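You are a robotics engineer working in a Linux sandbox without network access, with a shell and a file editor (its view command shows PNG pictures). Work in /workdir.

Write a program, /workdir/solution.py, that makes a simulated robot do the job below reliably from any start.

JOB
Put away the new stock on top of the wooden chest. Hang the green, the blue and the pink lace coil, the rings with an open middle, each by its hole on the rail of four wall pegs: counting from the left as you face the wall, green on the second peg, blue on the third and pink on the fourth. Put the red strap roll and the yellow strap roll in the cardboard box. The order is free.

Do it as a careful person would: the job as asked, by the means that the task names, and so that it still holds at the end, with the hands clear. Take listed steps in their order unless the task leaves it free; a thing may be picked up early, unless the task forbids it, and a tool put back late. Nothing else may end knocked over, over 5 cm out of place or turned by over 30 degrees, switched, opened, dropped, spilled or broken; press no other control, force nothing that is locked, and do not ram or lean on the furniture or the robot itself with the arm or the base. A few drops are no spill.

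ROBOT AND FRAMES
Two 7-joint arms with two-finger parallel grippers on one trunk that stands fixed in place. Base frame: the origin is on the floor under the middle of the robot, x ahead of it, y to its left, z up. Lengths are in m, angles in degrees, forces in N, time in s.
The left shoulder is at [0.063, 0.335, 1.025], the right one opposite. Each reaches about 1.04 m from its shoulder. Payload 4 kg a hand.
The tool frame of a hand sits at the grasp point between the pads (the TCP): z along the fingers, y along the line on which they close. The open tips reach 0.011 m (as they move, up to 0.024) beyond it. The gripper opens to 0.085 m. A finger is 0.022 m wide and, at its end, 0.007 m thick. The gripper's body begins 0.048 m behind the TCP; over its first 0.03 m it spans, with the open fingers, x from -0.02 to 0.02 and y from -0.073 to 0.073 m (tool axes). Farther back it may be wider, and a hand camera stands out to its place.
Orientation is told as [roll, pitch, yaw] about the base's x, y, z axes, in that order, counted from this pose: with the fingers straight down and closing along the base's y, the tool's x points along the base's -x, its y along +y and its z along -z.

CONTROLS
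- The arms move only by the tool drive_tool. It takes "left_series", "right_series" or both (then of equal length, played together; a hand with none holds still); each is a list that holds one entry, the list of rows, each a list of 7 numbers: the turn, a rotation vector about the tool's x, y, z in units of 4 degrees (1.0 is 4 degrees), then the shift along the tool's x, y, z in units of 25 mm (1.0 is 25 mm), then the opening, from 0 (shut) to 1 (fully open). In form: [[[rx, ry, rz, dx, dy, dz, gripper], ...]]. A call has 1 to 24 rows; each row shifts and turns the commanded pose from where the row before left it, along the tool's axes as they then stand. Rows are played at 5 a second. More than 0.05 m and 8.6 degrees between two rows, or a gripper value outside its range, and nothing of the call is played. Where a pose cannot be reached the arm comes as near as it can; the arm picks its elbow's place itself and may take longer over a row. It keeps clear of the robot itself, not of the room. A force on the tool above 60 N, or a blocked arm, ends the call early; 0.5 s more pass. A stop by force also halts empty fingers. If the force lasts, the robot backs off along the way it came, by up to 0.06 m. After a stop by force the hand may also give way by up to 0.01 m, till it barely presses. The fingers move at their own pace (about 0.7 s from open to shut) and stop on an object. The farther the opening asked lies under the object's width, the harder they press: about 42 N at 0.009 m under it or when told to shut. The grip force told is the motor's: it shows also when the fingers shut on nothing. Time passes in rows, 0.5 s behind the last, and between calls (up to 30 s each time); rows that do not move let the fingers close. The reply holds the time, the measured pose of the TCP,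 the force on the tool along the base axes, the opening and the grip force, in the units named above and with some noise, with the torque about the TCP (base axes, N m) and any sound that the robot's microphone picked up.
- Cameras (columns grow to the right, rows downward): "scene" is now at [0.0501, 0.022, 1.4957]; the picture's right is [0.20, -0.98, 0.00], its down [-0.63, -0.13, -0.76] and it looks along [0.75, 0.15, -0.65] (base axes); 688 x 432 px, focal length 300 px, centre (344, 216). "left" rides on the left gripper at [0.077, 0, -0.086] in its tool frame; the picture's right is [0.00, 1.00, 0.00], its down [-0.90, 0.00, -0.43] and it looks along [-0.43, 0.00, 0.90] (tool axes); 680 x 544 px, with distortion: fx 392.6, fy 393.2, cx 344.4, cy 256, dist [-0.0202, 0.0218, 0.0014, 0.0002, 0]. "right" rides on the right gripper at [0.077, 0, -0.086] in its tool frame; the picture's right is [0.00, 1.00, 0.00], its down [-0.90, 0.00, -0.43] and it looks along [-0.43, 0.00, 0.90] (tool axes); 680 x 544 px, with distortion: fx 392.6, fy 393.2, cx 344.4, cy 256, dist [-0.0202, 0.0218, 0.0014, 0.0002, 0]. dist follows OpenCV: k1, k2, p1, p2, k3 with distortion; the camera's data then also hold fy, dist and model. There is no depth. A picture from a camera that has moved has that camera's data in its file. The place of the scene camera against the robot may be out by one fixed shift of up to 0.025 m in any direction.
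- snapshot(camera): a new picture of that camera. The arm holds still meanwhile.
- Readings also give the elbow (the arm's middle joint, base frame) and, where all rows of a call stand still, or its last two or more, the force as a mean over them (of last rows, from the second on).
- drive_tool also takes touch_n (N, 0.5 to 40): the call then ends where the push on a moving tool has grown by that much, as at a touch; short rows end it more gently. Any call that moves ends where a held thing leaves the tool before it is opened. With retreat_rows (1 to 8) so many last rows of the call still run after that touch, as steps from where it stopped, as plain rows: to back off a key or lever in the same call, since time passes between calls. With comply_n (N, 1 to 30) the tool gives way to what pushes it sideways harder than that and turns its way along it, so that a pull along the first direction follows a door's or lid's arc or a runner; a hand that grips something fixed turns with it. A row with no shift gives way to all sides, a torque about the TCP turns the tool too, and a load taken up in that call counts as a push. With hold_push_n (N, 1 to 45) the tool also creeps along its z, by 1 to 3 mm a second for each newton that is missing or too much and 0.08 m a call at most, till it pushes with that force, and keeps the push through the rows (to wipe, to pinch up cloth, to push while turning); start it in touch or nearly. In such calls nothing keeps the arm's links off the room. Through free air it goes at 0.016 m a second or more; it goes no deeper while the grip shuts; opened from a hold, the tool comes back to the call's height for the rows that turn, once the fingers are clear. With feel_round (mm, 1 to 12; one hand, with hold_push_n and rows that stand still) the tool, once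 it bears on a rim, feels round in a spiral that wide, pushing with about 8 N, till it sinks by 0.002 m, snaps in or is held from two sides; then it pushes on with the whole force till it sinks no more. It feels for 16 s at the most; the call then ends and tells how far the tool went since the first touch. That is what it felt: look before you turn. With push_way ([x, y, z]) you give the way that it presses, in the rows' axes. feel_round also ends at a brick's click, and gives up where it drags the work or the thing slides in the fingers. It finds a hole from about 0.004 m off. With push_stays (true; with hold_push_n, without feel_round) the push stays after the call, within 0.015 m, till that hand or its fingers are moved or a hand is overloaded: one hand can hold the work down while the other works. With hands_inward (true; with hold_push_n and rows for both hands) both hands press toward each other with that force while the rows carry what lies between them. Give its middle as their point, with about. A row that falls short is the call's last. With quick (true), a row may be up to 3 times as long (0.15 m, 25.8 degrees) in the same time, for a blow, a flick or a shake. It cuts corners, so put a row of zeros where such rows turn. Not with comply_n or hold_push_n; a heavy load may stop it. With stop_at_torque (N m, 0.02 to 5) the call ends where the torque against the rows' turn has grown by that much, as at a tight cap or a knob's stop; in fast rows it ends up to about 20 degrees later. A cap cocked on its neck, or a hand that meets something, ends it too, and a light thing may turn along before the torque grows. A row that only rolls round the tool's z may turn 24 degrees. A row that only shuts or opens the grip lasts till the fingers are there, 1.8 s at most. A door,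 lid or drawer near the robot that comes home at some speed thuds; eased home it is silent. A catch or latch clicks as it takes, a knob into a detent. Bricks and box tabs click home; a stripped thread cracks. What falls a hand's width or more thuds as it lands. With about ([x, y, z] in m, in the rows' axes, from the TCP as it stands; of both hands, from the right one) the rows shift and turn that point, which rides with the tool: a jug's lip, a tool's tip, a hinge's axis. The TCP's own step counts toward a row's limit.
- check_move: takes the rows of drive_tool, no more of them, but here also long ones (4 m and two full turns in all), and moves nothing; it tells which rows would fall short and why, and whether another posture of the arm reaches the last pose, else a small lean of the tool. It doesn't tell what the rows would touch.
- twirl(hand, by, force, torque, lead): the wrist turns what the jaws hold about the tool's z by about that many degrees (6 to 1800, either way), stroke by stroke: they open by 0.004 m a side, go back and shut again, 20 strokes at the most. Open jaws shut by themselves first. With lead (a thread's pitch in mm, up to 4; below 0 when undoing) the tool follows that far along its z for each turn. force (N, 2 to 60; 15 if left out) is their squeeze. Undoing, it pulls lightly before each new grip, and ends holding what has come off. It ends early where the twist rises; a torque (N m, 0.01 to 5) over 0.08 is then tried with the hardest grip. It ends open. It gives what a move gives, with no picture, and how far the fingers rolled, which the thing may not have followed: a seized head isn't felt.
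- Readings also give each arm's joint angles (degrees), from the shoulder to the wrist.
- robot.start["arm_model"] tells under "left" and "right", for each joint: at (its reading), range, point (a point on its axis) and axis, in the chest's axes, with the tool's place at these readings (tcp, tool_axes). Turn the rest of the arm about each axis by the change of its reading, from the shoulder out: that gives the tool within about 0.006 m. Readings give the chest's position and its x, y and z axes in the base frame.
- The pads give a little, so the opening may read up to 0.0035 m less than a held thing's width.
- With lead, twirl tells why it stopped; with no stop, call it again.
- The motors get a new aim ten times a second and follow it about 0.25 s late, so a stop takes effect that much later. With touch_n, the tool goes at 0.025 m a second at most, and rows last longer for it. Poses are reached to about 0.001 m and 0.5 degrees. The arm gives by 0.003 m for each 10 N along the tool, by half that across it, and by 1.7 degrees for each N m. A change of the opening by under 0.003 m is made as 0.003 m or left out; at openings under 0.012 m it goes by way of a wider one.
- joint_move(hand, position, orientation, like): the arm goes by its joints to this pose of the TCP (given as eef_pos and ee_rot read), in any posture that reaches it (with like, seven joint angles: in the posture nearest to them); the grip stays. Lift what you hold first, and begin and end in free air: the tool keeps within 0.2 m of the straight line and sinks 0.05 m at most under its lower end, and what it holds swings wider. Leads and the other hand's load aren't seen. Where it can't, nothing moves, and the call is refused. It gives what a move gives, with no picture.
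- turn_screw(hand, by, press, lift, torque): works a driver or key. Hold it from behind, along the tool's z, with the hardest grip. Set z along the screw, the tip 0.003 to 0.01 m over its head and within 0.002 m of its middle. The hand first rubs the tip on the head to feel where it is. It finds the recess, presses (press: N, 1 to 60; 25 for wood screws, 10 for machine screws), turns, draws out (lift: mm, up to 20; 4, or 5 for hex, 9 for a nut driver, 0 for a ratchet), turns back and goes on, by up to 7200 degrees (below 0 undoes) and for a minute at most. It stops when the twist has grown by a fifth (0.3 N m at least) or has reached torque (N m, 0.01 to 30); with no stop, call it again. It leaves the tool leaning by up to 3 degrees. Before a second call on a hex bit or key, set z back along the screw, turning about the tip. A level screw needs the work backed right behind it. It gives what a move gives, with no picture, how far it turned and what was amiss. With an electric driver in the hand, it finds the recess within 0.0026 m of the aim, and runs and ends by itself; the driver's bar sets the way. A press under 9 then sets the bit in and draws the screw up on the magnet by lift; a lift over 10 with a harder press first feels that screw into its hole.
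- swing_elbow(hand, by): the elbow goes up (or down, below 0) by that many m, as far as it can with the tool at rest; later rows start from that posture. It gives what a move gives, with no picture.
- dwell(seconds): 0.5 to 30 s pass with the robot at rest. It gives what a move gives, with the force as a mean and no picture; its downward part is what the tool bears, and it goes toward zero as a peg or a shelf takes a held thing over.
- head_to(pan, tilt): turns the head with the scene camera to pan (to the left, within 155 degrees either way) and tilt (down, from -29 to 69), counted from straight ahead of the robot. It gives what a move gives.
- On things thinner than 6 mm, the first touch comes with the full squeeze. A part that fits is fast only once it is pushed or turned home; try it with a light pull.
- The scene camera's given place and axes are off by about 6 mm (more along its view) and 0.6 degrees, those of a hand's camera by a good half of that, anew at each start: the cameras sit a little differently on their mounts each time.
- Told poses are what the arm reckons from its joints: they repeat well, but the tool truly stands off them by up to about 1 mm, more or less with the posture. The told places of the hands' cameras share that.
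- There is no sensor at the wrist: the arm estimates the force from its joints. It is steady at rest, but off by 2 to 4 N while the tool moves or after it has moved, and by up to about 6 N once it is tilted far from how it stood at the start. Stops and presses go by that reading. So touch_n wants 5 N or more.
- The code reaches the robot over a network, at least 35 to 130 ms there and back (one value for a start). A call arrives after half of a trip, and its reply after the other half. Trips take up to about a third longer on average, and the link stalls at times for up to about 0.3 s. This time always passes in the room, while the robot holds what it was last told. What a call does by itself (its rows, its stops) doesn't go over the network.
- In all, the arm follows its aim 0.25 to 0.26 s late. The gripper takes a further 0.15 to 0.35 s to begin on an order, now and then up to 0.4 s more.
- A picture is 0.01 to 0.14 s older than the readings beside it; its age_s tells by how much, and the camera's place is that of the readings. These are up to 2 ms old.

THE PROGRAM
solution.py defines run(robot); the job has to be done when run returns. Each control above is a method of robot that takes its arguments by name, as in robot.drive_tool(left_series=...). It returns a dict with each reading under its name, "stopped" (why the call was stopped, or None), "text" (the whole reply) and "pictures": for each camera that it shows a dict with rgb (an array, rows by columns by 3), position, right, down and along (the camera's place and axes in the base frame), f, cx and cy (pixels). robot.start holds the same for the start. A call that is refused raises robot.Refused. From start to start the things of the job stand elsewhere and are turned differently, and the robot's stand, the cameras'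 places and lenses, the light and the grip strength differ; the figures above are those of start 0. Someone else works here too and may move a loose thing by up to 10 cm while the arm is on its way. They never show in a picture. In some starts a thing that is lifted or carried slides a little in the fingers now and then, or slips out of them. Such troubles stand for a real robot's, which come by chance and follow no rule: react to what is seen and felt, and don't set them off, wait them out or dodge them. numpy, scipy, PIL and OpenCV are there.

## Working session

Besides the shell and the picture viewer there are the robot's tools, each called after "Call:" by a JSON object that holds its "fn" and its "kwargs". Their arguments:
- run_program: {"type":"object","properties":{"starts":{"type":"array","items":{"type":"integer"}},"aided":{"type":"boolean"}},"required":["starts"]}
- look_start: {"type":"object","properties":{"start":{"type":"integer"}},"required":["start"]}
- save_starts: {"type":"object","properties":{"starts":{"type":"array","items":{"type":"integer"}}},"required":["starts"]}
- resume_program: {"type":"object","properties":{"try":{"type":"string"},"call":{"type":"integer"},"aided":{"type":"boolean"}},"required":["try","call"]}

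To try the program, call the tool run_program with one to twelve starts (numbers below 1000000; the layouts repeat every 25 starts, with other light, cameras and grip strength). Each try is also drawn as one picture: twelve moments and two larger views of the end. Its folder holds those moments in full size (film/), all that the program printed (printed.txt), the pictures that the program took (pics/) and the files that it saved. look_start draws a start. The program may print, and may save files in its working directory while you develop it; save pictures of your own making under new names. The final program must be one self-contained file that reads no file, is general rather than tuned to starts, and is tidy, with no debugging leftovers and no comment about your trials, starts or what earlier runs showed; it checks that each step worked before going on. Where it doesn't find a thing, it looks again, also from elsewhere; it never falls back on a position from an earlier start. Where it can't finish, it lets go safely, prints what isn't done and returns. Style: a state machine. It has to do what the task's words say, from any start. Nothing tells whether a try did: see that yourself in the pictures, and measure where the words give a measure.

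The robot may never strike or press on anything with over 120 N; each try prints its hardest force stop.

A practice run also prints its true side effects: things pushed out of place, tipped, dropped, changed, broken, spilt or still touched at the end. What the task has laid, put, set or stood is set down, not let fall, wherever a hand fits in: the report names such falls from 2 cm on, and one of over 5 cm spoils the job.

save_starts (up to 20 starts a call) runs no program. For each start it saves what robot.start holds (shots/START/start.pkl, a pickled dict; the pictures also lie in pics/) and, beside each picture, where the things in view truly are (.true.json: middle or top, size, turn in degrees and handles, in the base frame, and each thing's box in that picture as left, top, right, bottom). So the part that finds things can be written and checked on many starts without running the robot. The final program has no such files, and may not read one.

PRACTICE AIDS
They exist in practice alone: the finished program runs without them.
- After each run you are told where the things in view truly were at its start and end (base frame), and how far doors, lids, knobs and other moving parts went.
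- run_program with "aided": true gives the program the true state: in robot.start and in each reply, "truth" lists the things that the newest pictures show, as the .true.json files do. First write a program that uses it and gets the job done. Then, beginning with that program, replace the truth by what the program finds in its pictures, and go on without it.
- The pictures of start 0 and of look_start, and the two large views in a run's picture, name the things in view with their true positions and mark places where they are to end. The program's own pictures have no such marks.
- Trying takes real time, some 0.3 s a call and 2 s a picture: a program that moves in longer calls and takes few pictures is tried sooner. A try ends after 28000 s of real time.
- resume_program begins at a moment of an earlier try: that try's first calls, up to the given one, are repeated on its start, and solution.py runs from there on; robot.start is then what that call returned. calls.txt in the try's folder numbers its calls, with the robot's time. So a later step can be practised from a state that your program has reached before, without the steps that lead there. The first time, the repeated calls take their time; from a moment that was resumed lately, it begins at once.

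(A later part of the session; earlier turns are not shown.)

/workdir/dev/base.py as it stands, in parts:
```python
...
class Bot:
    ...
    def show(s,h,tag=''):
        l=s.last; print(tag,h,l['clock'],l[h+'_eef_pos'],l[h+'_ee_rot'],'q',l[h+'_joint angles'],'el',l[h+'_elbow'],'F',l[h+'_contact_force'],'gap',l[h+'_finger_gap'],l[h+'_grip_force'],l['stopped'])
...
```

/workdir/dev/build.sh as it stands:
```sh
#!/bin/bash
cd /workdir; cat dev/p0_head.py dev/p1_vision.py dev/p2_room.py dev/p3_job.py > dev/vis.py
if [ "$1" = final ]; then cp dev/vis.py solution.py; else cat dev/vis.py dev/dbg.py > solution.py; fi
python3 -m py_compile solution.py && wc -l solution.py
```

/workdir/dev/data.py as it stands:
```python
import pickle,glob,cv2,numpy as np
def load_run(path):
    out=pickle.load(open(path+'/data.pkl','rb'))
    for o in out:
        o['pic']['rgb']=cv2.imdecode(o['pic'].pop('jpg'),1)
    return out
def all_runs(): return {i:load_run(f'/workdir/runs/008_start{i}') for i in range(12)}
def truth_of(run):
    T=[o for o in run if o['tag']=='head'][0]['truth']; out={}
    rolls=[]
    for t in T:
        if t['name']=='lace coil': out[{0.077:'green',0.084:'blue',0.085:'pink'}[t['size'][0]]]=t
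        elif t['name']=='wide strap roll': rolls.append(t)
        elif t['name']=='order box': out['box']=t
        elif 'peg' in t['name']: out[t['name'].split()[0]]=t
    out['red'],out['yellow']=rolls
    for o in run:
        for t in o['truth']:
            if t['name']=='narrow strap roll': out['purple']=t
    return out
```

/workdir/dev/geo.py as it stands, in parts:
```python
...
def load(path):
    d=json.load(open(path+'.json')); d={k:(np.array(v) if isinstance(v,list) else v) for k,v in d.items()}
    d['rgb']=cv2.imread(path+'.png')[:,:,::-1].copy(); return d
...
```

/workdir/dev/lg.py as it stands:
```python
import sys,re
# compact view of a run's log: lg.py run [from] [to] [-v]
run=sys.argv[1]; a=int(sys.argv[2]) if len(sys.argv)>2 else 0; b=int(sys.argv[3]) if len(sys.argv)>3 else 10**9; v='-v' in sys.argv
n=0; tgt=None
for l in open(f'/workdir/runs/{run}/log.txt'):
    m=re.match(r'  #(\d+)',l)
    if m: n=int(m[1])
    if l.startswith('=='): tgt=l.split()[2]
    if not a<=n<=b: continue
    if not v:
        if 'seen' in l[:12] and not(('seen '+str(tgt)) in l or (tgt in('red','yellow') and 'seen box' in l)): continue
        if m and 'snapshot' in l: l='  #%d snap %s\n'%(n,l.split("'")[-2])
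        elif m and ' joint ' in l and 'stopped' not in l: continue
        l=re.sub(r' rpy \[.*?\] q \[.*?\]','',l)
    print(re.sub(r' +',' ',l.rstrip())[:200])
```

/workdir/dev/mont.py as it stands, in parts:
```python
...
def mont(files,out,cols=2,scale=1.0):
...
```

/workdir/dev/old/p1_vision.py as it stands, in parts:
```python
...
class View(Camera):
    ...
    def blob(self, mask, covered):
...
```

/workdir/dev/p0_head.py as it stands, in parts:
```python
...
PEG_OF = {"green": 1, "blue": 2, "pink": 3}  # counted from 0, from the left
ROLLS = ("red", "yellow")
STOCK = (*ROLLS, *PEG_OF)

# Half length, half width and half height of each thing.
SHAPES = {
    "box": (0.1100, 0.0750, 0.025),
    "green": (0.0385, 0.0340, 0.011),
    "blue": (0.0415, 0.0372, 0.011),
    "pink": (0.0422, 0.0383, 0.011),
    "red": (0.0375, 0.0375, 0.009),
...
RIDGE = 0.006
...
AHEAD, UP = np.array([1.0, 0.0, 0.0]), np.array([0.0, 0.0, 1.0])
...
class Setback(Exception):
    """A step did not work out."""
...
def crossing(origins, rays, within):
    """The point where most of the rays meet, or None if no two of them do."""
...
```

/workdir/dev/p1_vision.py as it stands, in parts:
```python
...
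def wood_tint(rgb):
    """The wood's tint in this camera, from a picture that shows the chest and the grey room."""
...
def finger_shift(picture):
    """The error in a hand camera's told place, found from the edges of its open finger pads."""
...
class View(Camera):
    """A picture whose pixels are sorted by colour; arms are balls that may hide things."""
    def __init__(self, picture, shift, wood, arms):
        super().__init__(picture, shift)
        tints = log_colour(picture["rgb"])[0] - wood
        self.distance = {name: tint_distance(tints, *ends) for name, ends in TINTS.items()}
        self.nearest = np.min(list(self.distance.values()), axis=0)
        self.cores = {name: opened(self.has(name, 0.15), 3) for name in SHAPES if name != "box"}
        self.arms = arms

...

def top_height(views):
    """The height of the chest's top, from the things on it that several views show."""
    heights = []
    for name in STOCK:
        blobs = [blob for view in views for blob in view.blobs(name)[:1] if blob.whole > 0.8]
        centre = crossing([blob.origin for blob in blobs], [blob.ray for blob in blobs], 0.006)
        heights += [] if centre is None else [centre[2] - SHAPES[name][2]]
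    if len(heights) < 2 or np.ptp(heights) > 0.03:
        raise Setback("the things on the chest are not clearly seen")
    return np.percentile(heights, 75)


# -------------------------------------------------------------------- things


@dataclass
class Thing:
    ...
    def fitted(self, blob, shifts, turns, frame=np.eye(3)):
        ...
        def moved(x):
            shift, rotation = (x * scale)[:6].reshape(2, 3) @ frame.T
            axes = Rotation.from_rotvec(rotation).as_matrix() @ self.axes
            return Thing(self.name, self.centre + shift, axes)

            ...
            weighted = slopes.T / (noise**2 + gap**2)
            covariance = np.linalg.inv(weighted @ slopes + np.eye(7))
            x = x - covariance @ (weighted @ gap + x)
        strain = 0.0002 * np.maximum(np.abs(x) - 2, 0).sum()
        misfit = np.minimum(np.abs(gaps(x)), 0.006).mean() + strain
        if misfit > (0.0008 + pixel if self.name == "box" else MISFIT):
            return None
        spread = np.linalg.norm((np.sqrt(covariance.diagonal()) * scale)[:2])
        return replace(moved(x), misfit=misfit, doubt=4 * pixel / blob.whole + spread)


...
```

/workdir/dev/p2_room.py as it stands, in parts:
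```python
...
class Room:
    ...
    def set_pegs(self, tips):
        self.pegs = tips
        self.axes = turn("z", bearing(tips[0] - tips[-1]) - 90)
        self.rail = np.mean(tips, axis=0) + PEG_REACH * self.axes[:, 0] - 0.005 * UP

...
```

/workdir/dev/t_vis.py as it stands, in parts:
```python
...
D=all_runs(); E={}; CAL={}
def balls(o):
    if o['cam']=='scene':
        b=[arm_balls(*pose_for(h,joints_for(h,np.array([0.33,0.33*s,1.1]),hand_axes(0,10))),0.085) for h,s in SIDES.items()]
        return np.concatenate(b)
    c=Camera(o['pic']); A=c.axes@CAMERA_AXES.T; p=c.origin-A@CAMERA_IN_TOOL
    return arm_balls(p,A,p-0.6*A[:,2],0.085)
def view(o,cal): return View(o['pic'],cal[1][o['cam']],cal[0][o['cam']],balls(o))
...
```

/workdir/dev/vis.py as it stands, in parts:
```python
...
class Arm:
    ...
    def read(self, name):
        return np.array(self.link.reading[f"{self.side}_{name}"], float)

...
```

View /tmp/m.png

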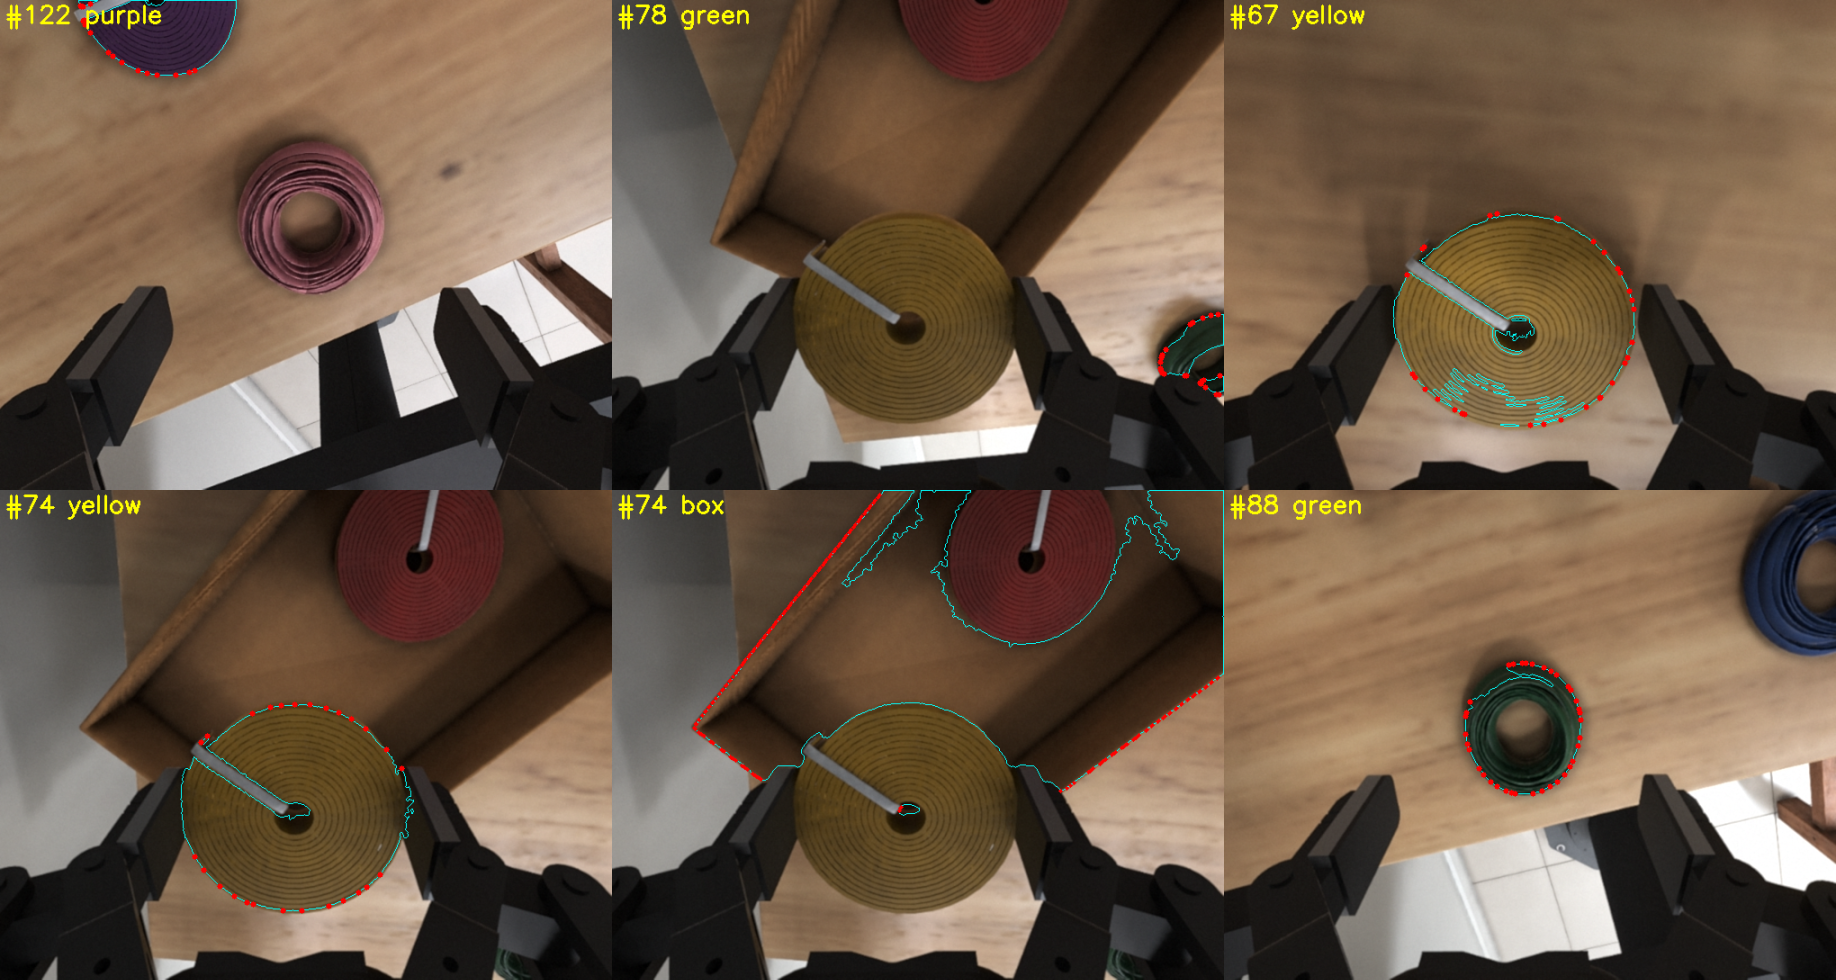

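```bash
cd /workdir && python3 - <<'EOF'
f='dev/p1_vision.py'; s=open(f).read()
a='''        return replace(moved(x), misfit=misfit, doubt=4 * pixel / blob.whole + spread)'''
assert a in s
s=s.replace(a,'''        doubt = 4 * pixel / blob.whole + spread + 2 * misfit
        return replace(moved(x), misfit=misfit, doubt=doubt)''')
open(f,'w').write(s)
EOF
dev/build.sh; sed -n 90,102p runs/013_start0/calls.txt | cut -c1-150; python3 dev/lg.py 013_start0 86 99
```

```text
1553 solution.py
90 195.6 s drive_tool
91 195.7 s snapshot
92 197.6 s drive_tool
93 199.1 s drive_tool
94 202.3 s drive_tool
95 203.6 s drive_tool
96 205.2 s drive_tool
97 207.4 s drive_tool
98 211.2 s drive_tool
99 211.3 s snapshot
100 216.3 s drive_tool
101 216.4 s snapshot
102 218.5 s drive_tool
 #86 187.7 drive l p [0.5802, 0.1308, 0.9561] F [0.2, 1.3, -0.7] gap 0.0851
 #87 snap left
 seen green [0.5813 0.129 0.8721] yaw 100 lean 0 mf 0.6 dbt 2.4 * | true [0.582, 0.129, 0.871] yaw 93 tilt 0 err [-0.7 -0. 1.1]
 plan grasp cost 5.2 left [0.5813 0.129 0.8797] heading -25 tilt 0 open 0.085 direct True (0.2s)
 #88 191.1 drive l p [0.5814, 0.1298, 0.9602] F [0.5, -0.1, -0.6] gap 0.0851
 #89 snap left
 seen green [0.5817 0.1294 0.8707] yaw 80 lean 0 mf 0.4 dbt 2.4 * | true [0.582, 0.129, 0.871] yaw 93 tilt 0 err [-0.3 0.4 -0.3]
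== GRASP green call 89
 #90 195.6 drive l p [0.5813, 0.1299, 0.8796] F [-0.7, 0.3, 0.0] gap 0.0851
 #91 snap left
 in hand [0.0005 0.0004 0.0097] level tilt 2 yaw 72 | true [0.582, 0.129, 0.871] yaw 93 tilt 0 err [-0.4 0.3 -1.1]
 #92 197.6 drive l p [0.5814, 0.1301, 0.8803] F [-0.5, -1.6, 0.8] gap 0.0724
 #93 199.1 drive l p [0.581, 0.1287, 0.9592] F [-1.1, 0.2, -2.2] gap 0.0721
== HANG green call 93
 plan hanging cost 1.1 [0.9194 0.0426 1.1553] heading 1 tilt 84 open 0.085 direct True (0.0s)
 #94 202.3 drive l p [0.7612, 0.067, 1.1057] F [-1.9, 0.2, -2.2] gap 0.0105 stopped in row 13 (left hand): the held thing left the tool; the commanded pose is now the measured one
!! SETBACK HANG stopped in row 13 (left hand): the held thing left the tool; the commanded pose is now the measured one
== RECOVER green call 94
 #95 203.6 drive l p [0.7611, 0.0669, 1.1054] F [-2.0, -0.1, -1.6] gap 0.0
 #96 205.2 drive l p [0.7611, 0.0669, 1.1054] F [-2.0, -0.3, -1.8] gap 0.0119
 #97 207.4 drive l p [0.7611, 0.0669, 1.1054] F [-1.9, -0.2, -2.0] gap 0.0851
== SURVEY green call 97
 #98 211.2 drive l p [0.33, 0.3314, 1.0997] F [-1.0, -1.7, -0.5] gap 0.0851
 #99 snap scene
 seen green [0.8405 0.1443 0.8895] yaw 163 lean 50 mf 0.5 dbt 27.6 * | true [0.825, 0.142, 0.896] yaw 125 tilt 53 err [15.5 2.3 -6.5]
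== CHOOSE green call 99
== AIM green call 99
 plan grasp cost 19.0 left [0.8404 0.1444 0.8956] heading -25 tilt 30 open 0.085 direct False (0.0s)
```

Call:
{"fn": "resume_program", "kwargs": {"try": "runs/013_start0", "call": 98, "aided": true}}

```text
start 0: the program ran to its end; ended at 365 s after 87 calls; force stops 0; side effects: none; picture: runs/014_start0/film.png
truly, at the start (base frame, m): lace coil middle [0.66, -0.05, 0.871], turned -99.0 degrees; third coil peg top [0.935, -0.12, 1.162], turned -90.0 degrees; lace coil middle [0.582, 0.129, 0.871], turned -87.0 degrees; second coil peg top [0.935, 0.04, 1.162], turned -90.0 degrees; lace coil middle [0.591, -0.234, 0.871], turned 8.0 degrees; fourth coil peg top [0.935, -0.28, 1.162], turned -90.0 degrees; wide strap roll middle [0.902, 0.023, 0.869], turned 165.0 degrees; order box middle [0.773, 0.263, 0.885], turned 64.0 degrees; wide strap roll middle [0.924, -0.106, 0.869], turned 122.0 degrees
truly, at the end (base frame, m): lace coil middle [0.66, -0.05, 0.871], turned -99.0 degrees; third coil peg top [0.935, -0.12, 1.162], turned -90.0 degrees; lace coil middle [0.825, 0.142, 0.896], turned -55.0 degrees; second coil peg top [0.935, 0.04, 1.162], turned -90.0 degrees; lace coil middle [0.591, -0.234, 0.871], turned 8.0 degrees; fourth coil peg top [0.935, -0.28, 1.162], turned -90.0 degrees; wide strap roll middle [0.765, 0.211, 0.873], turned 114.0 degrees; order box middle [0.773, 0.263, 0.885], turned 64.0 degrees; wide strap roll middle [0.807, 0.301, 0.873], turned -172.0 degrees; small spray bottle middle [0.1, -0.6, 0.872], turned 0.0 degrees
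truly, parts that move: top stock chest drawer slides from 0 (shut) to 343 (open) mm: 0 at the start, 0 to 0 on the way, 0 at the end; second stock chest drawer slides from 0 (shut) to 343 (open) mm: 0 at the start, 0 to 0 on the way, 0 at the end
FIND_CHEST: the things on the chest are not clearly seen
FIND_CHEST: the things on the chest are not clearly seen
FIND_CHEST: the things on the chest are not clearly seen
FIND_CHEST: the things on the chest are not clearly seen
FIND_CHEST: the things on the chest are not clearly seen
FIND_CHEST: the things on the chest are not clearly seen
FIND_CHEST: the things on the chest are not clearly seen
FIND_CHEST: the things on the chest are not clearly seen
FIND_CHEST: the things on the chest are not clearly seen
FIND_CHEST: the things on the chest are not clearly seen
Not done: the red strap roll
Not done: the yellow strap roll
Not done: the green lace coil
Not done: the blue lace coil
Not done: the pink lace coil
```

```bash
cd /workdir/dev && head -12 ../runs/014_start0/log.txt | cut -c1-200; ls ../runs/014_start0/pics | head; cat > /tmp/d2.py <<'EOF'
import sys; sys.path.insert(0,'/workdir/dev')
from t_vis import *; import geo, glob
fs=[f[:-4] for f in sorted(glob.glob('/workdir/runs/014_start0/pics/*.png')) if '/000' not in f][:6]
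def heights(views):
    out={}
    for name in STOCK+('purple',):
        blobs=[b for v in views for b in v.blobs(name)[:1]]
        c=crossing([b.origin for b in blobs],[b.ray for b in blobs],0.02)
        out[name]=([round(b.whole,2) for b in blobs],None if c is None else (round((c[2]-SHAPES[name][2]-0.86)*1e3,1),round(np.linalg.norm(np.cross(c-blobs[0].origin,blobs[0].ray))*1e3,1)))
    return out
for k in range(0,6,2):
    V=[]
    for f in fs[k:k+2]:
        p=geo.load(f); V.append(View(p,finger_shift(p),wood_tint(p['rgb']),balls(dict(cam='left',pic=p))))
    print({k:v for k,v in heights(V).items()})
CAL=pickle.load(open('cal.pkl','rb'))
for i,run in D.items():
    h=heights([view(o,CAL[i]) for o in run if o['tag']=='over']); print(i,[(k,float(v[1][0])) for k,v in h.items() if v[1] and min(v[0])>0.8])
mont([cv2.imread(f+'.png') for f in fs[:2]],'/tmp/m.png',2,1)
EOF
python3 /tmp/d2.py | sed 's/np.float64//g'
```

```text
== FIND_CHEST None call 0
  #1 213.9 drive l p [0.4516, 0.248, 1.2169] rpy [0.1, 54.8, 165.1] q [20, -23, 7, 116, 1, 32, 2] F [-1.2, -0.3, -0.5] gap 0.0851 
  #2 snapshot {'camera': 'left'}
  #3 217.8 drive l p [0.3303, 0.3301, 1.101] rpy [0.1, 9.9, -179.7] q [12, -13, 9, 108, 2, 74, -3] F [0.3, -2.1, -0.7] gap 0.0851 
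  #4 220.4 drive r p [0.4502, -0.2485, 1.2173] rpy [-0.3, 54.9, -165.5] q [9, -23, 2, 116, -9, 33, 12] F [-2.8, -5.9, 0.0] gap 0.0851 
  #5 snapshot {'camera': 'right'}
!! SETBACK FIND_CHEST the things on the chest are not clearly seen
== RECOVER None call 5
  #6 223.5 drive r p [0.45, -0.2483, 1.2177] rpy [-0.2, 55.0, -165.3] q [9, -23, 1, 116, -9, 32, 12] F [-3.0, -3.0, 0.5] gap 0.0851 
  #7 224.8 drive r p [0.45, -0.2483, 1.2177] rpy [-0.1, 55.0, -165.3] q [9, -23, 1, 116, -9, 32, 12] F [-3.0, -3.2, 0.7] gap 0.0851 
== FIND_CHEST None call 7
  #8 227.4 drive r p [0.3304, -0.3303, 1.1003] rpy [-0.3, 10.2, 179.9] q [0, -13, 0, 108, 0, 74, 0] F [-2.1, -2.6, 0.6] gap 0.0851 
128_left.json
128_left.png
132_right.json
132_right.png
138_left.json
138_left.png
143_right.json
143_right.png
149_left.json
149_left.png
{'red': ([(1.0), (0.94)], ((14.3), (1.5))), 'yellow': ([(1.0), (0.96)], ((7.0), (0.5))), 'green': ([(1.0), (1.0)], ((25.5), (1.7))), 'blue': ([(1.0), (1.0)], ((-6.9), (1.5))), 'pink': ([(0.71), (1.0)], ((-7.2), (2.5))), 'purple': ([(0.96), (0.92)], ((-1.3), (1.7)))}
{'red': ([(1.0), (0.96)], ((12.9), (0.8))), 'yellow': ([(1.0), (1.0)], ((5.4), (0.3))), 'green': ([(1.0), (1.0)], ((24.9), (1.8))), 'blue': ([(1.0), (1.0)], ((-7.7), (1.6))), 'pink': ([(1.0), (1.0)], ((-7.7), (2.6))), 'purple': ([(1.0), (1.0)], ((-3.6), (1.6)))}
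{'red': ([(1.0), (0.92)], ((13.8), (0.6))), 'yellow': ([(1.0), (1.0)], ((6.8), (0.5))), 'green': ([(1.0), (1.0)], ((26.1), (1.4))), 'blue': ([(1.0), (1.0)], ((-6.6), (1.7))), 'pink': ([(1.0), (1.0)], ((-6.1), (2.3))), 'purple': ([(1.0), (1.0)], ((-1.4), (1.4)))}
0 [('red', 1.1), ('yellow', 0.0), ('green', -4.0), ('blue', -6.1), ('purple', -0.9)]
1 [('red', 0.8), ('yellow', -0.0), ('pink', -7.7), ('purple', -0.6)]
2 [('red', -3.4), ('yellow', -4.6), ('green', -10.3), ('blue', -11.0), ('pink', -12.7)]
3 [('red', 2.1), ('yellow', 2.3), ('green', -4.7), ('blue', -5.4), ('pink', -5.5), ('purple', 1.3)]
4 [('red', 3.2), ('yellow', 3.7), ('green', -5.4), ('blue', -5.8), ('purple', 3.6)]
5 [('red', 1.2), ('yellow', -0.8), ('green', -4.3), ('blue', -5.2), ('pink', -4.4), ('purple', 0.9)]
6 [('red', 3.2), ('yellow', 2.6), ('purple', 2.5)]
7 [('red', -0.7), ('yellow', -1.2), ('green', -6.3), ('blue', -7.5), ('purple', -0.5)]
8 [('red', 0.7), ('yellow', 1.0), ('purple', 1.0)]
9 [('red', 0.0), ('yellow', -0.6), ('green', -6.2), ('blue', -7.4), ('purple', 0.1)]
10 [('yellow', 3.5), ('green', -3.0), ('blue', -3.9), ('pink', -2.6), ('purple', 4.1)]
11 [('red', -0.1), ('yellow', -0.5), ('green', -5.9), ('blue', -6.3), ('purple', -1.1)]
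```

```bash
cd /workdir && python3 - <<'EOF'
f='dev/p1_vision.py'; s=open(f).read()
i=s.index('def top_height'); j=s.index('# -------------------------------------------------------------------- things')
s=s[:i]+'''def top_height(views):
    """The height of the chest's top, from the things on it that several views show."""
    heights = []
    for name in ROUND:
        blobs = [blob for view in views for blob in view.blobs(name)[:1] if blob.whole > 0.8]
        centre = crossing([blob.origin for blob in blobs], [blob.ray for blob in blobs], 0.006)
        if centre is not None:
            heights.append(centre[2] - (RIDGE if name in PEG_OF else SHAPES[name][2]))
    for lowest in sorted(heights):
        alike = [height for height in heights if lowest <= height < lowest + 0.006]
        if len(alike) > 1:
            return np.mean(alike)
    raise Setback("the things on the chest are not clearly seen")


'''+s[j:]
s=s.replace('for name in SHAPES if name != "box"}','for name in ROUND}')
open(f,'w').write(s)
f='dev/p0_head.py'; s=open(f).read()
s=s.replace('STOCK = (*ROLLS, *PEG_OF)\n','STOCK = (*ROLLS, *PEG_OF)\nROUND = (*STOCK, "purple")  # the purple roll stays where it is\n')
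open(f,'w').write(s)
EOF
dev/build.sh
```

```text
1557 solution.py
```

Call:
{"fn": "resume_program", "kwargs": {"try": "runs/013_start0", "call": 98, "aided": true}}

```text
start 0: the program ran to its end; ended at 419 s after 97 calls; force stops 0; side effects: none; picture: runs/015_start0/film.png
truly, at the start (base frame, m): lace coil middle [0.66, -0.05, 0.871], turned -99.0 degrees; third coil peg top [0.935, -0.12, 1.162], turned -90.0 degrees; lace coil middle [0.582, 0.129, 0.871], turned -87.0 degrees; second coil peg top [0.935, 0.04, 1.162], turned -90.0 degrees; lace coil middle [0.591, -0.234, 0.871], turned 8.0 degrees; fourth coil peg top [0.935, -0.28, 1.162], turned -90.0 degrees; wide strap roll middle [0.902, 0.023, 0.869], turned 165.0 degrees; order box middle [0.773, 0.263, 0.885], turned 64.0 degrees; wide strap roll middle [0.924, -0.106, 0.869], turned 122.0 degrees
truly, at the end (base frame, m): lace coil middle [0.936, -0.12, 1.146], turned -83.0 degrees; third coil peg top [0.935, -0.12, 1.162], turned -90.0 degrees; lace coil middle [0.926, 0.04, 1.143], turned 20.0 degrees; second coil peg top [0.935, 0.04, 1.162], turned -90.0 degrees; lace coil middle [0.933, -0.28, 1.143], turned 20.0 degrees; fourth coil peg top [0.935, -0.28, 1.162], turned -90.0 degrees; wide strap roll middle [0.763, 0.212, 0.873], turned 114.0 degrees; order box middle [0.771, 0.265, 0.885], turned 63.0 degrees; wide strap roll middle [0.806, 0.302, 0.873], turned -173.0 degrees; small spray bottle middle [0.1, -0.6, 0.872], turned 0.0 degrees
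truly, parts that move: top stock chest drawer slides from 0 (shut) to 343 (open) mm: 0 at the start, 0 to 0 on the way, 0 at the end; second stock chest drawer slides from 0 (shut) to 343 (open) mm: 0 at the start, 0 to 0 on the way, 0 at the end
```

```bash
cd /workdir; python3 dev/lg.py 015_start0 18 70 | cut -c1-190
```

```text
 #18 248.4 drive r p [0.6561, -0.3406, 0.9622] F [-1.0, 0.1, 3.3] gap 0.0851
 #19 snap right
 #20 251.4 drive r p [0.656, -0.3403, 0.9625] F [-1.1, 0.4, 3.3] gap 0.0
 #21 254.8 drive r p [0.6548, -0.3402, 0.8949] F [-1.9, 0.1, 0.6] gap 0.0
 #22 258.6 drive r p [0.6549, -0.3408, 0.8839] F [-1.2, -2.5, 1.7] gap 0.0 stopped in row 16 (right hand): the force on the tool changed by as much as was asked; the commanded pose now lies 
 #23 260.0 drive r p [0.6542, -0.3402, 0.9631] F [-1.7, -2.8, 0.2] gap 0.0
 #24 262.2 drive r p [0.6543, -0.3402, 0.9631] F [-1.6, -2.7, 0.3] gap 0.0851
 room [ 1.0018 -0.0373 0.8597] 0.5424865439563434 [ 0.8932 0.2028 1.1602 0.8935 0.0425 1.1594 0.8948 -0.1181 1.1583 0.8978 -0.2805 1.1559] {'left': array([0.0019, 0.0049, 0.0055]), 'right': 
== SURVEY None call 24
 #25 265.1 drive r p [0.3305, -0.3305, 1.0998] F [-0.7, -2.9, -0.5] gap 0.0851
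 #26 snap scene
== CHOOSE None call 26
== AIM green call 26
 plan grasp cost 19.0 left [0.8465 0.1446 0.8901] heading -35 tilt 30 open 0.085 direct False (0.0s)
 #27 270.8 drive l p [0.8467, 0.1449, 0.9706] F [-0.6, -0.3, -2.1] gap 0.0851
 #28 snap left
 seen green [0.8251 0.1437 0.8959] yaw 120 lean 51 mf 0.4 dbt 5.7 * | true [0.825, 0.142, 0.896] yaw 125 tilt 53 err [ 0.1 1.7 -0.1]
 plan grasp cost 17.0 left [0.825 0.1438 0.902 ] heading -35 tilt 30 open 0.085 direct False (0.0s)
 #29 272.9 drive l p [0.8246, 0.1432, 0.9811] F [-0.4, 1.4, -1.6] gap 0.0851
 #30 snap left
 seen green [0.8247 0.1435 0.8943] yaw 120 lean 49 mf 0.4 dbt 5.8 * | true [0.825, 0.142, 0.896] yaw 125 tilt 53 err [-0.3 1.5 -1.7]
== GRASP green call 30
 #31 278.0 drive l p [0.8252, 0.1433, 0.9019] F [-0.9, 0.1, 0.2] gap 0.0851
 #32 snap left
 in hand [-0.0047 0.0001 0.0064] level tilt 80 yaw 46 | true [0.825, 0.142, 0.896] yaw 125 tilt 53 err [-0.6 1.6 -2. ]
 #33 281.0 drive l p [0.8251, 0.143, 0.9044] F [-0.8, -0.6, 1.2] gap 0.064
 #34 282.4 drive l p [0.8246, 0.1441, 0.9804] F [-0.3, -1.3, -1.8] gap 0.0637
== RELAY green call 34
 plan relay cost 2.0 [0.6186 0.1096 0.8948] heading -15 tilt 50 open 0.085 direct True (0.3s)
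 #35 285.0 drive l p [0.6181, 0.1087, 0.9747] F [-0.5, 2.2, -2.2] gap 0.0637
 #36 snap left
 plan relay cost 1.9 [0.6186 0.1096 0.8948] heading -15 tilt 50 open 0.085 direct True (0.2s)
 #37 290.1 drive l p [0.619, 0.11, 0.9018] F [0.1, 0.4, -1.7] gap 0.0637
 #38 292.5 drive l p [0.6196, 0.1098, 0.8978] F [0.1, 1.3, 0.5] gap 0.0637 stopped in row 9 (left hand): the force on the tool changed by as much as was asked; the commanded pose now lies on
 #39 294.1 drive l p [0.6193, 0.1098, 0.8975] F [-0.2, 1.2, -0.1] gap 0.0851
 #40 296.3 drive l p [0.6184, 0.1099, 0.9741] F [1.2, -0.3, -2.6] gap 0.0851
== SURVEY green call 40
 #41 299.9 drive l p [0.3306, 0.3293, 1.1007] F [0.5, -0.6, -1.4] gap 0.0851
 #42 snap scene
 seen green [0.6132 0.1104 0.8707] yaw 151 lean 0 mf 0.7 dbt 13.5 * | true [0.612, 0.109, 0.871] yaw 157 tilt 0 err [ 1.2 1.4 -0.3]
== CHOOSE green call 42
== AIM green call 42
 plan grasp cost 3.0 left [0.6132 0.1104 0.8766] heading -25 tilt 0 open 0.085 direct True (0.4s)
 #43 305.6 drive l p [0.6133, 0.1108, 0.9561] F [-0.1, -0.9, 0.3] gap 0.0851
 #44 snap left
 seen green [0.6115 0.1104 0.8697] yaw 161 lean 0 mf 0.6 dbt 3.6 * | true [0.612, 0.109, 0.871] yaw 157 tilt 0 err [-0.5 1.4 -1.3]
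 plan grasp cost 1.7 left [0.6115 0.1104 0.8766] heading -20 tilt 0 open 0.085 direct True (0.3s)
 #45 308.4 drive l p [0.6106, 0.1109, 0.9562] F [2.3, -0.1, 0.8] gap 0.0851
 #46 snap left
 seen green [0.6116 0.11 0.8697] yaw 159 lean 0 mf 0.8 dbt 3.9 * | true [0.612, 0.109, 0.871] yaw 157 tilt 0 err [-0.4 1. -1.3]
== GRASP green call 46
 #47 313.3 drive l p [0.6125, 0.1099, 0.8758] F [-0.5, -0.5, -0.5] gap 0.0851
 #48 snap left
 in hand [-0.0036 0.0003 0.0074] level tilt 0 yaw 180 | true [0.612, 0.109, 0.871] yaw 157 tilt 0 err [-3. 1.8 -2.6]
 #49 315.7 drive l p [0.6125, 0.1094, 0.877] F [0.6, 0.0, 1.6] gap 0.0679
 #50 317.1 drive l p [0.611, 0.1105, 0.9556] F [1.6, 0.1, -2.1] gap 0.0679
== HANG green call 50
 plan hanging cost 1.4 [0.9222 0.0428 1.1589] heading 1 tilt 82 open 0.085 direct True (0.0s)
 #51 322.0 drive l p [0.838, 0.0422, 1.1719] F [-0.3, 0.3, -2.5] gap 0.0679
 #52 324.3 swing l p [0.838, 0.0424, 1.1724] F [0.2, -0.2, -3.2] gap 0.0679
 #53 snap left
 in hand [-0.0016 0.0001 0.0082] level tilt 3 yaw 2 | true [0.843, 0.04, 1.172] yaw 157 tilt 82 err [ 2.9 2.4 -2.3]
 plan hanging cost 1.0 [0.9211 0.0428 1.1567] heading 1 tilt 85 open 0.085 direct True (0.0s)
 #54 326.5 drive l p [0.8369, 0.0417, 1.1675] F [0.5, 0.6, -3.4] gap 0.0679
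 #55 snap left
 in hand [-0.0018 -0. 0.0087] level tilt 4 yaw 3 | true [0.842, 0.04, 1.167] yaw 149 tilt 85 err [ 3.4 1.8 -2.1]
 plan hanging cost 0.9 [0.9205 0.0428 1.1567] heading 1 tilt 86 open 0.085 direct True (0.0s)
 #56 331.4 drive l p [0.9208, 0.0425, 1.1567] F [-1.6, -0.7, -0.7] gap 0.0679
 #57 snap left
 in hand [-0.0018 0.0001 0.0091] level tilt 4 yaw 4 | true [0.926, 0.04, 1.156] yaw 147 tilt 85 err [ 3.8 2.5 -1.9]
 #58 336.8 drive l p [0.9207, 0.0429, 1.1442] F [-0.1, 1.6, -0.7] gap 0.0679 stopped in row 21 (left hand): the force on the tool changed by as much as was asked; the commanded pose now lies
 #59 338.4 drive l p [0.9208, 0.0416, 1.144] F [-1.0, -1.3, -2.1] gap 0.0851
 #60 340.1 drive l p [0.8361, 0.0417, 1.1561] F [1.2, -2.1, -2.1] gap 0.0851
== SURVEY green call 60
 #61 344.3 drive l p [0.3301, 0.3309, 1.103] F [-0.6, 0.0, -0.1] gap 0.0851
 #62 snap scene
 seen green [0.9298 0.0416 1.1414] yaw 155 lean 81 mf 0.0 dbt 4.0 (kept) | true [0.926, 0.04, 1.143] yaw 20 tilt 85 err [ 3.8 1.6 -1.6]
== CHOOSE green call 62
== AIM blue call 62
 plan grasp cost 3.4 right [ 0.6607 -0.046 0.8746] heading 70 tilt 0 open 0.085 direct True (0.2s)
 #63 350.0 drive r p [0.6603, -0.0458, 0.9547] F [-2.1, -3.5, -0.1] gap 0.0851
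 #64 snap right
 seen blue [ 0.6577 -0.0497 0.8706] yaw 78 lean 0 mf 0.3 dbt 3.1 * | true [0.66, -0.05, 0.871] yaw 81 tilt 0 err [-2.3 0.3 -0.4]
 plan grasp cost 1.7 right [ 0.6577 -0.0497 0.8746] heading 75 tilt 0 open 0.085 direct True (0.2s)
 #65 352.1 drive r p [0.6581, -0.0498, 0.9558] F [0.0, -1.2, -0.6] gap 0.0851
 #66 snap right
 seen blue [ 0.6575 -0.0497 0.8706] yaw 78 lean 0 mf 0.3 dbt 3.1 * | true [0.66, -0.05, 0.871] yaw 81 tilt 0 err [-2.5 0.3 -0.4]
== GRASP blue call 66
 #67 357.1 drive r p [0.6577, -0.0497, 0.8728] F [-2.0, -0.1, 0.0] gap 0.0851
 #68 snap right
 in hand [-0.0003 0.0003 0.0036] level tilt 0 yaw 178 | true [0.66, -0.05, 0.871] yaw 81 tilt 0 err [-2. -0.1 -1.8]
 #69 359.5 drive r p [0.6578, -0.0489, 0.8753] F [-1.0, -0.7, 2.0] gap 0.0752
 #70 360.9 drive r p [0.658, -0.0505, 0.9519] F [-1.5, -2.4, -0.2] gap 0.0752
== HANG blue call 70
 plan hanging cost 1.4 [ 0.9269 -0.1178 1.1541] heading 1 tilt 82 open 0.085 direct True (0.0s)
```

View /workdir/runs/015_start0/film.png

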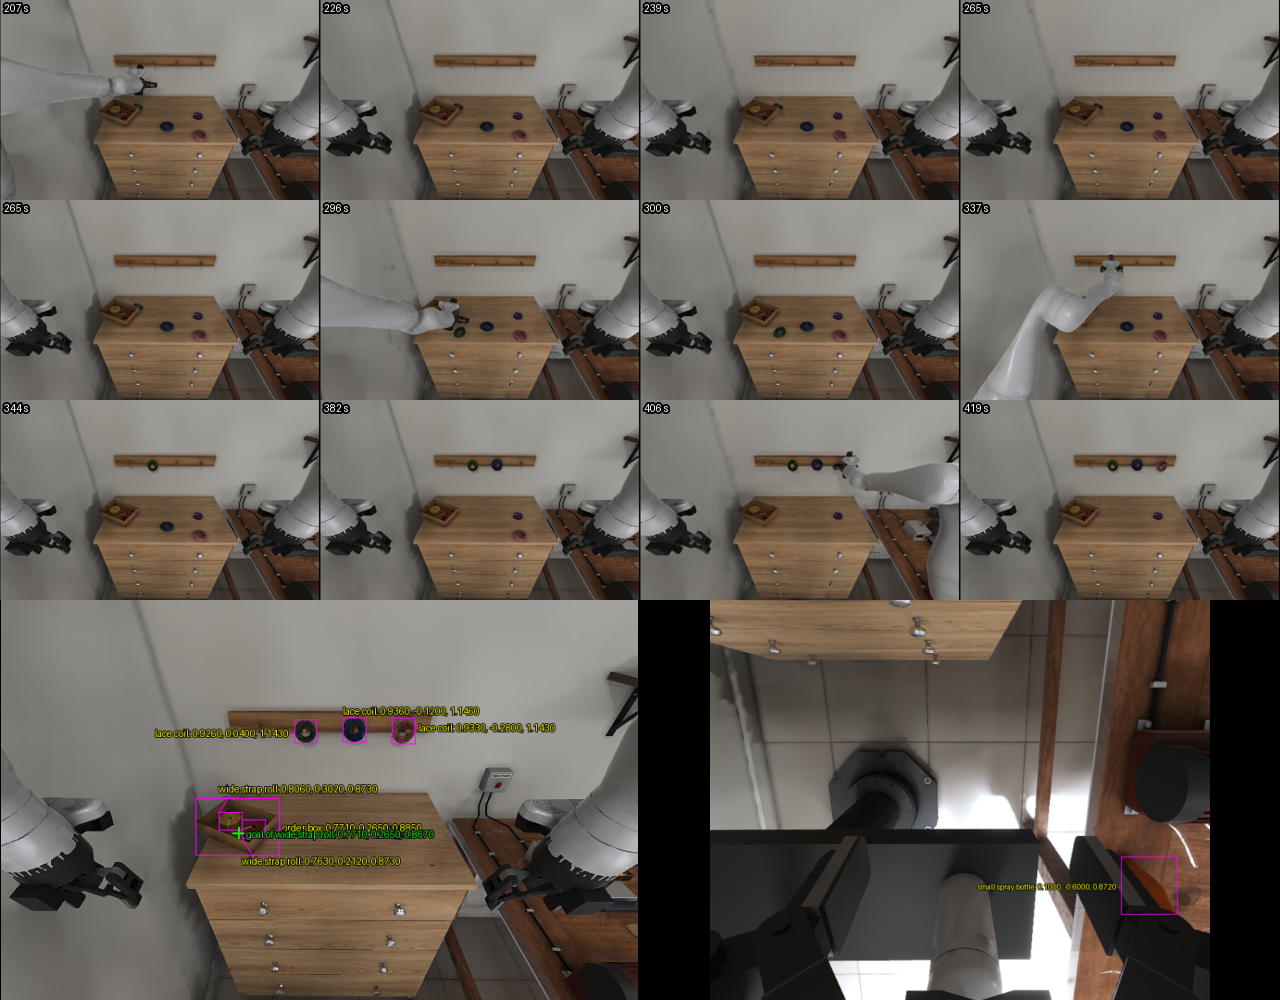

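```bash
cd /workdir && python3 - <<'EOF'
f='dev/p2_room.py'; s=open(f).read()
a='''        self.pegs = tips
'''
assert a in s
s=s.replace(a,'''        self.pegs = tips + np.outer(tips[:, 2].mean() - tips[:, 2], UP)  # the rail is level
''')
open(f,'w').write(s)
EOF
dev/build.sh
```

```text
1557 solution.py
```

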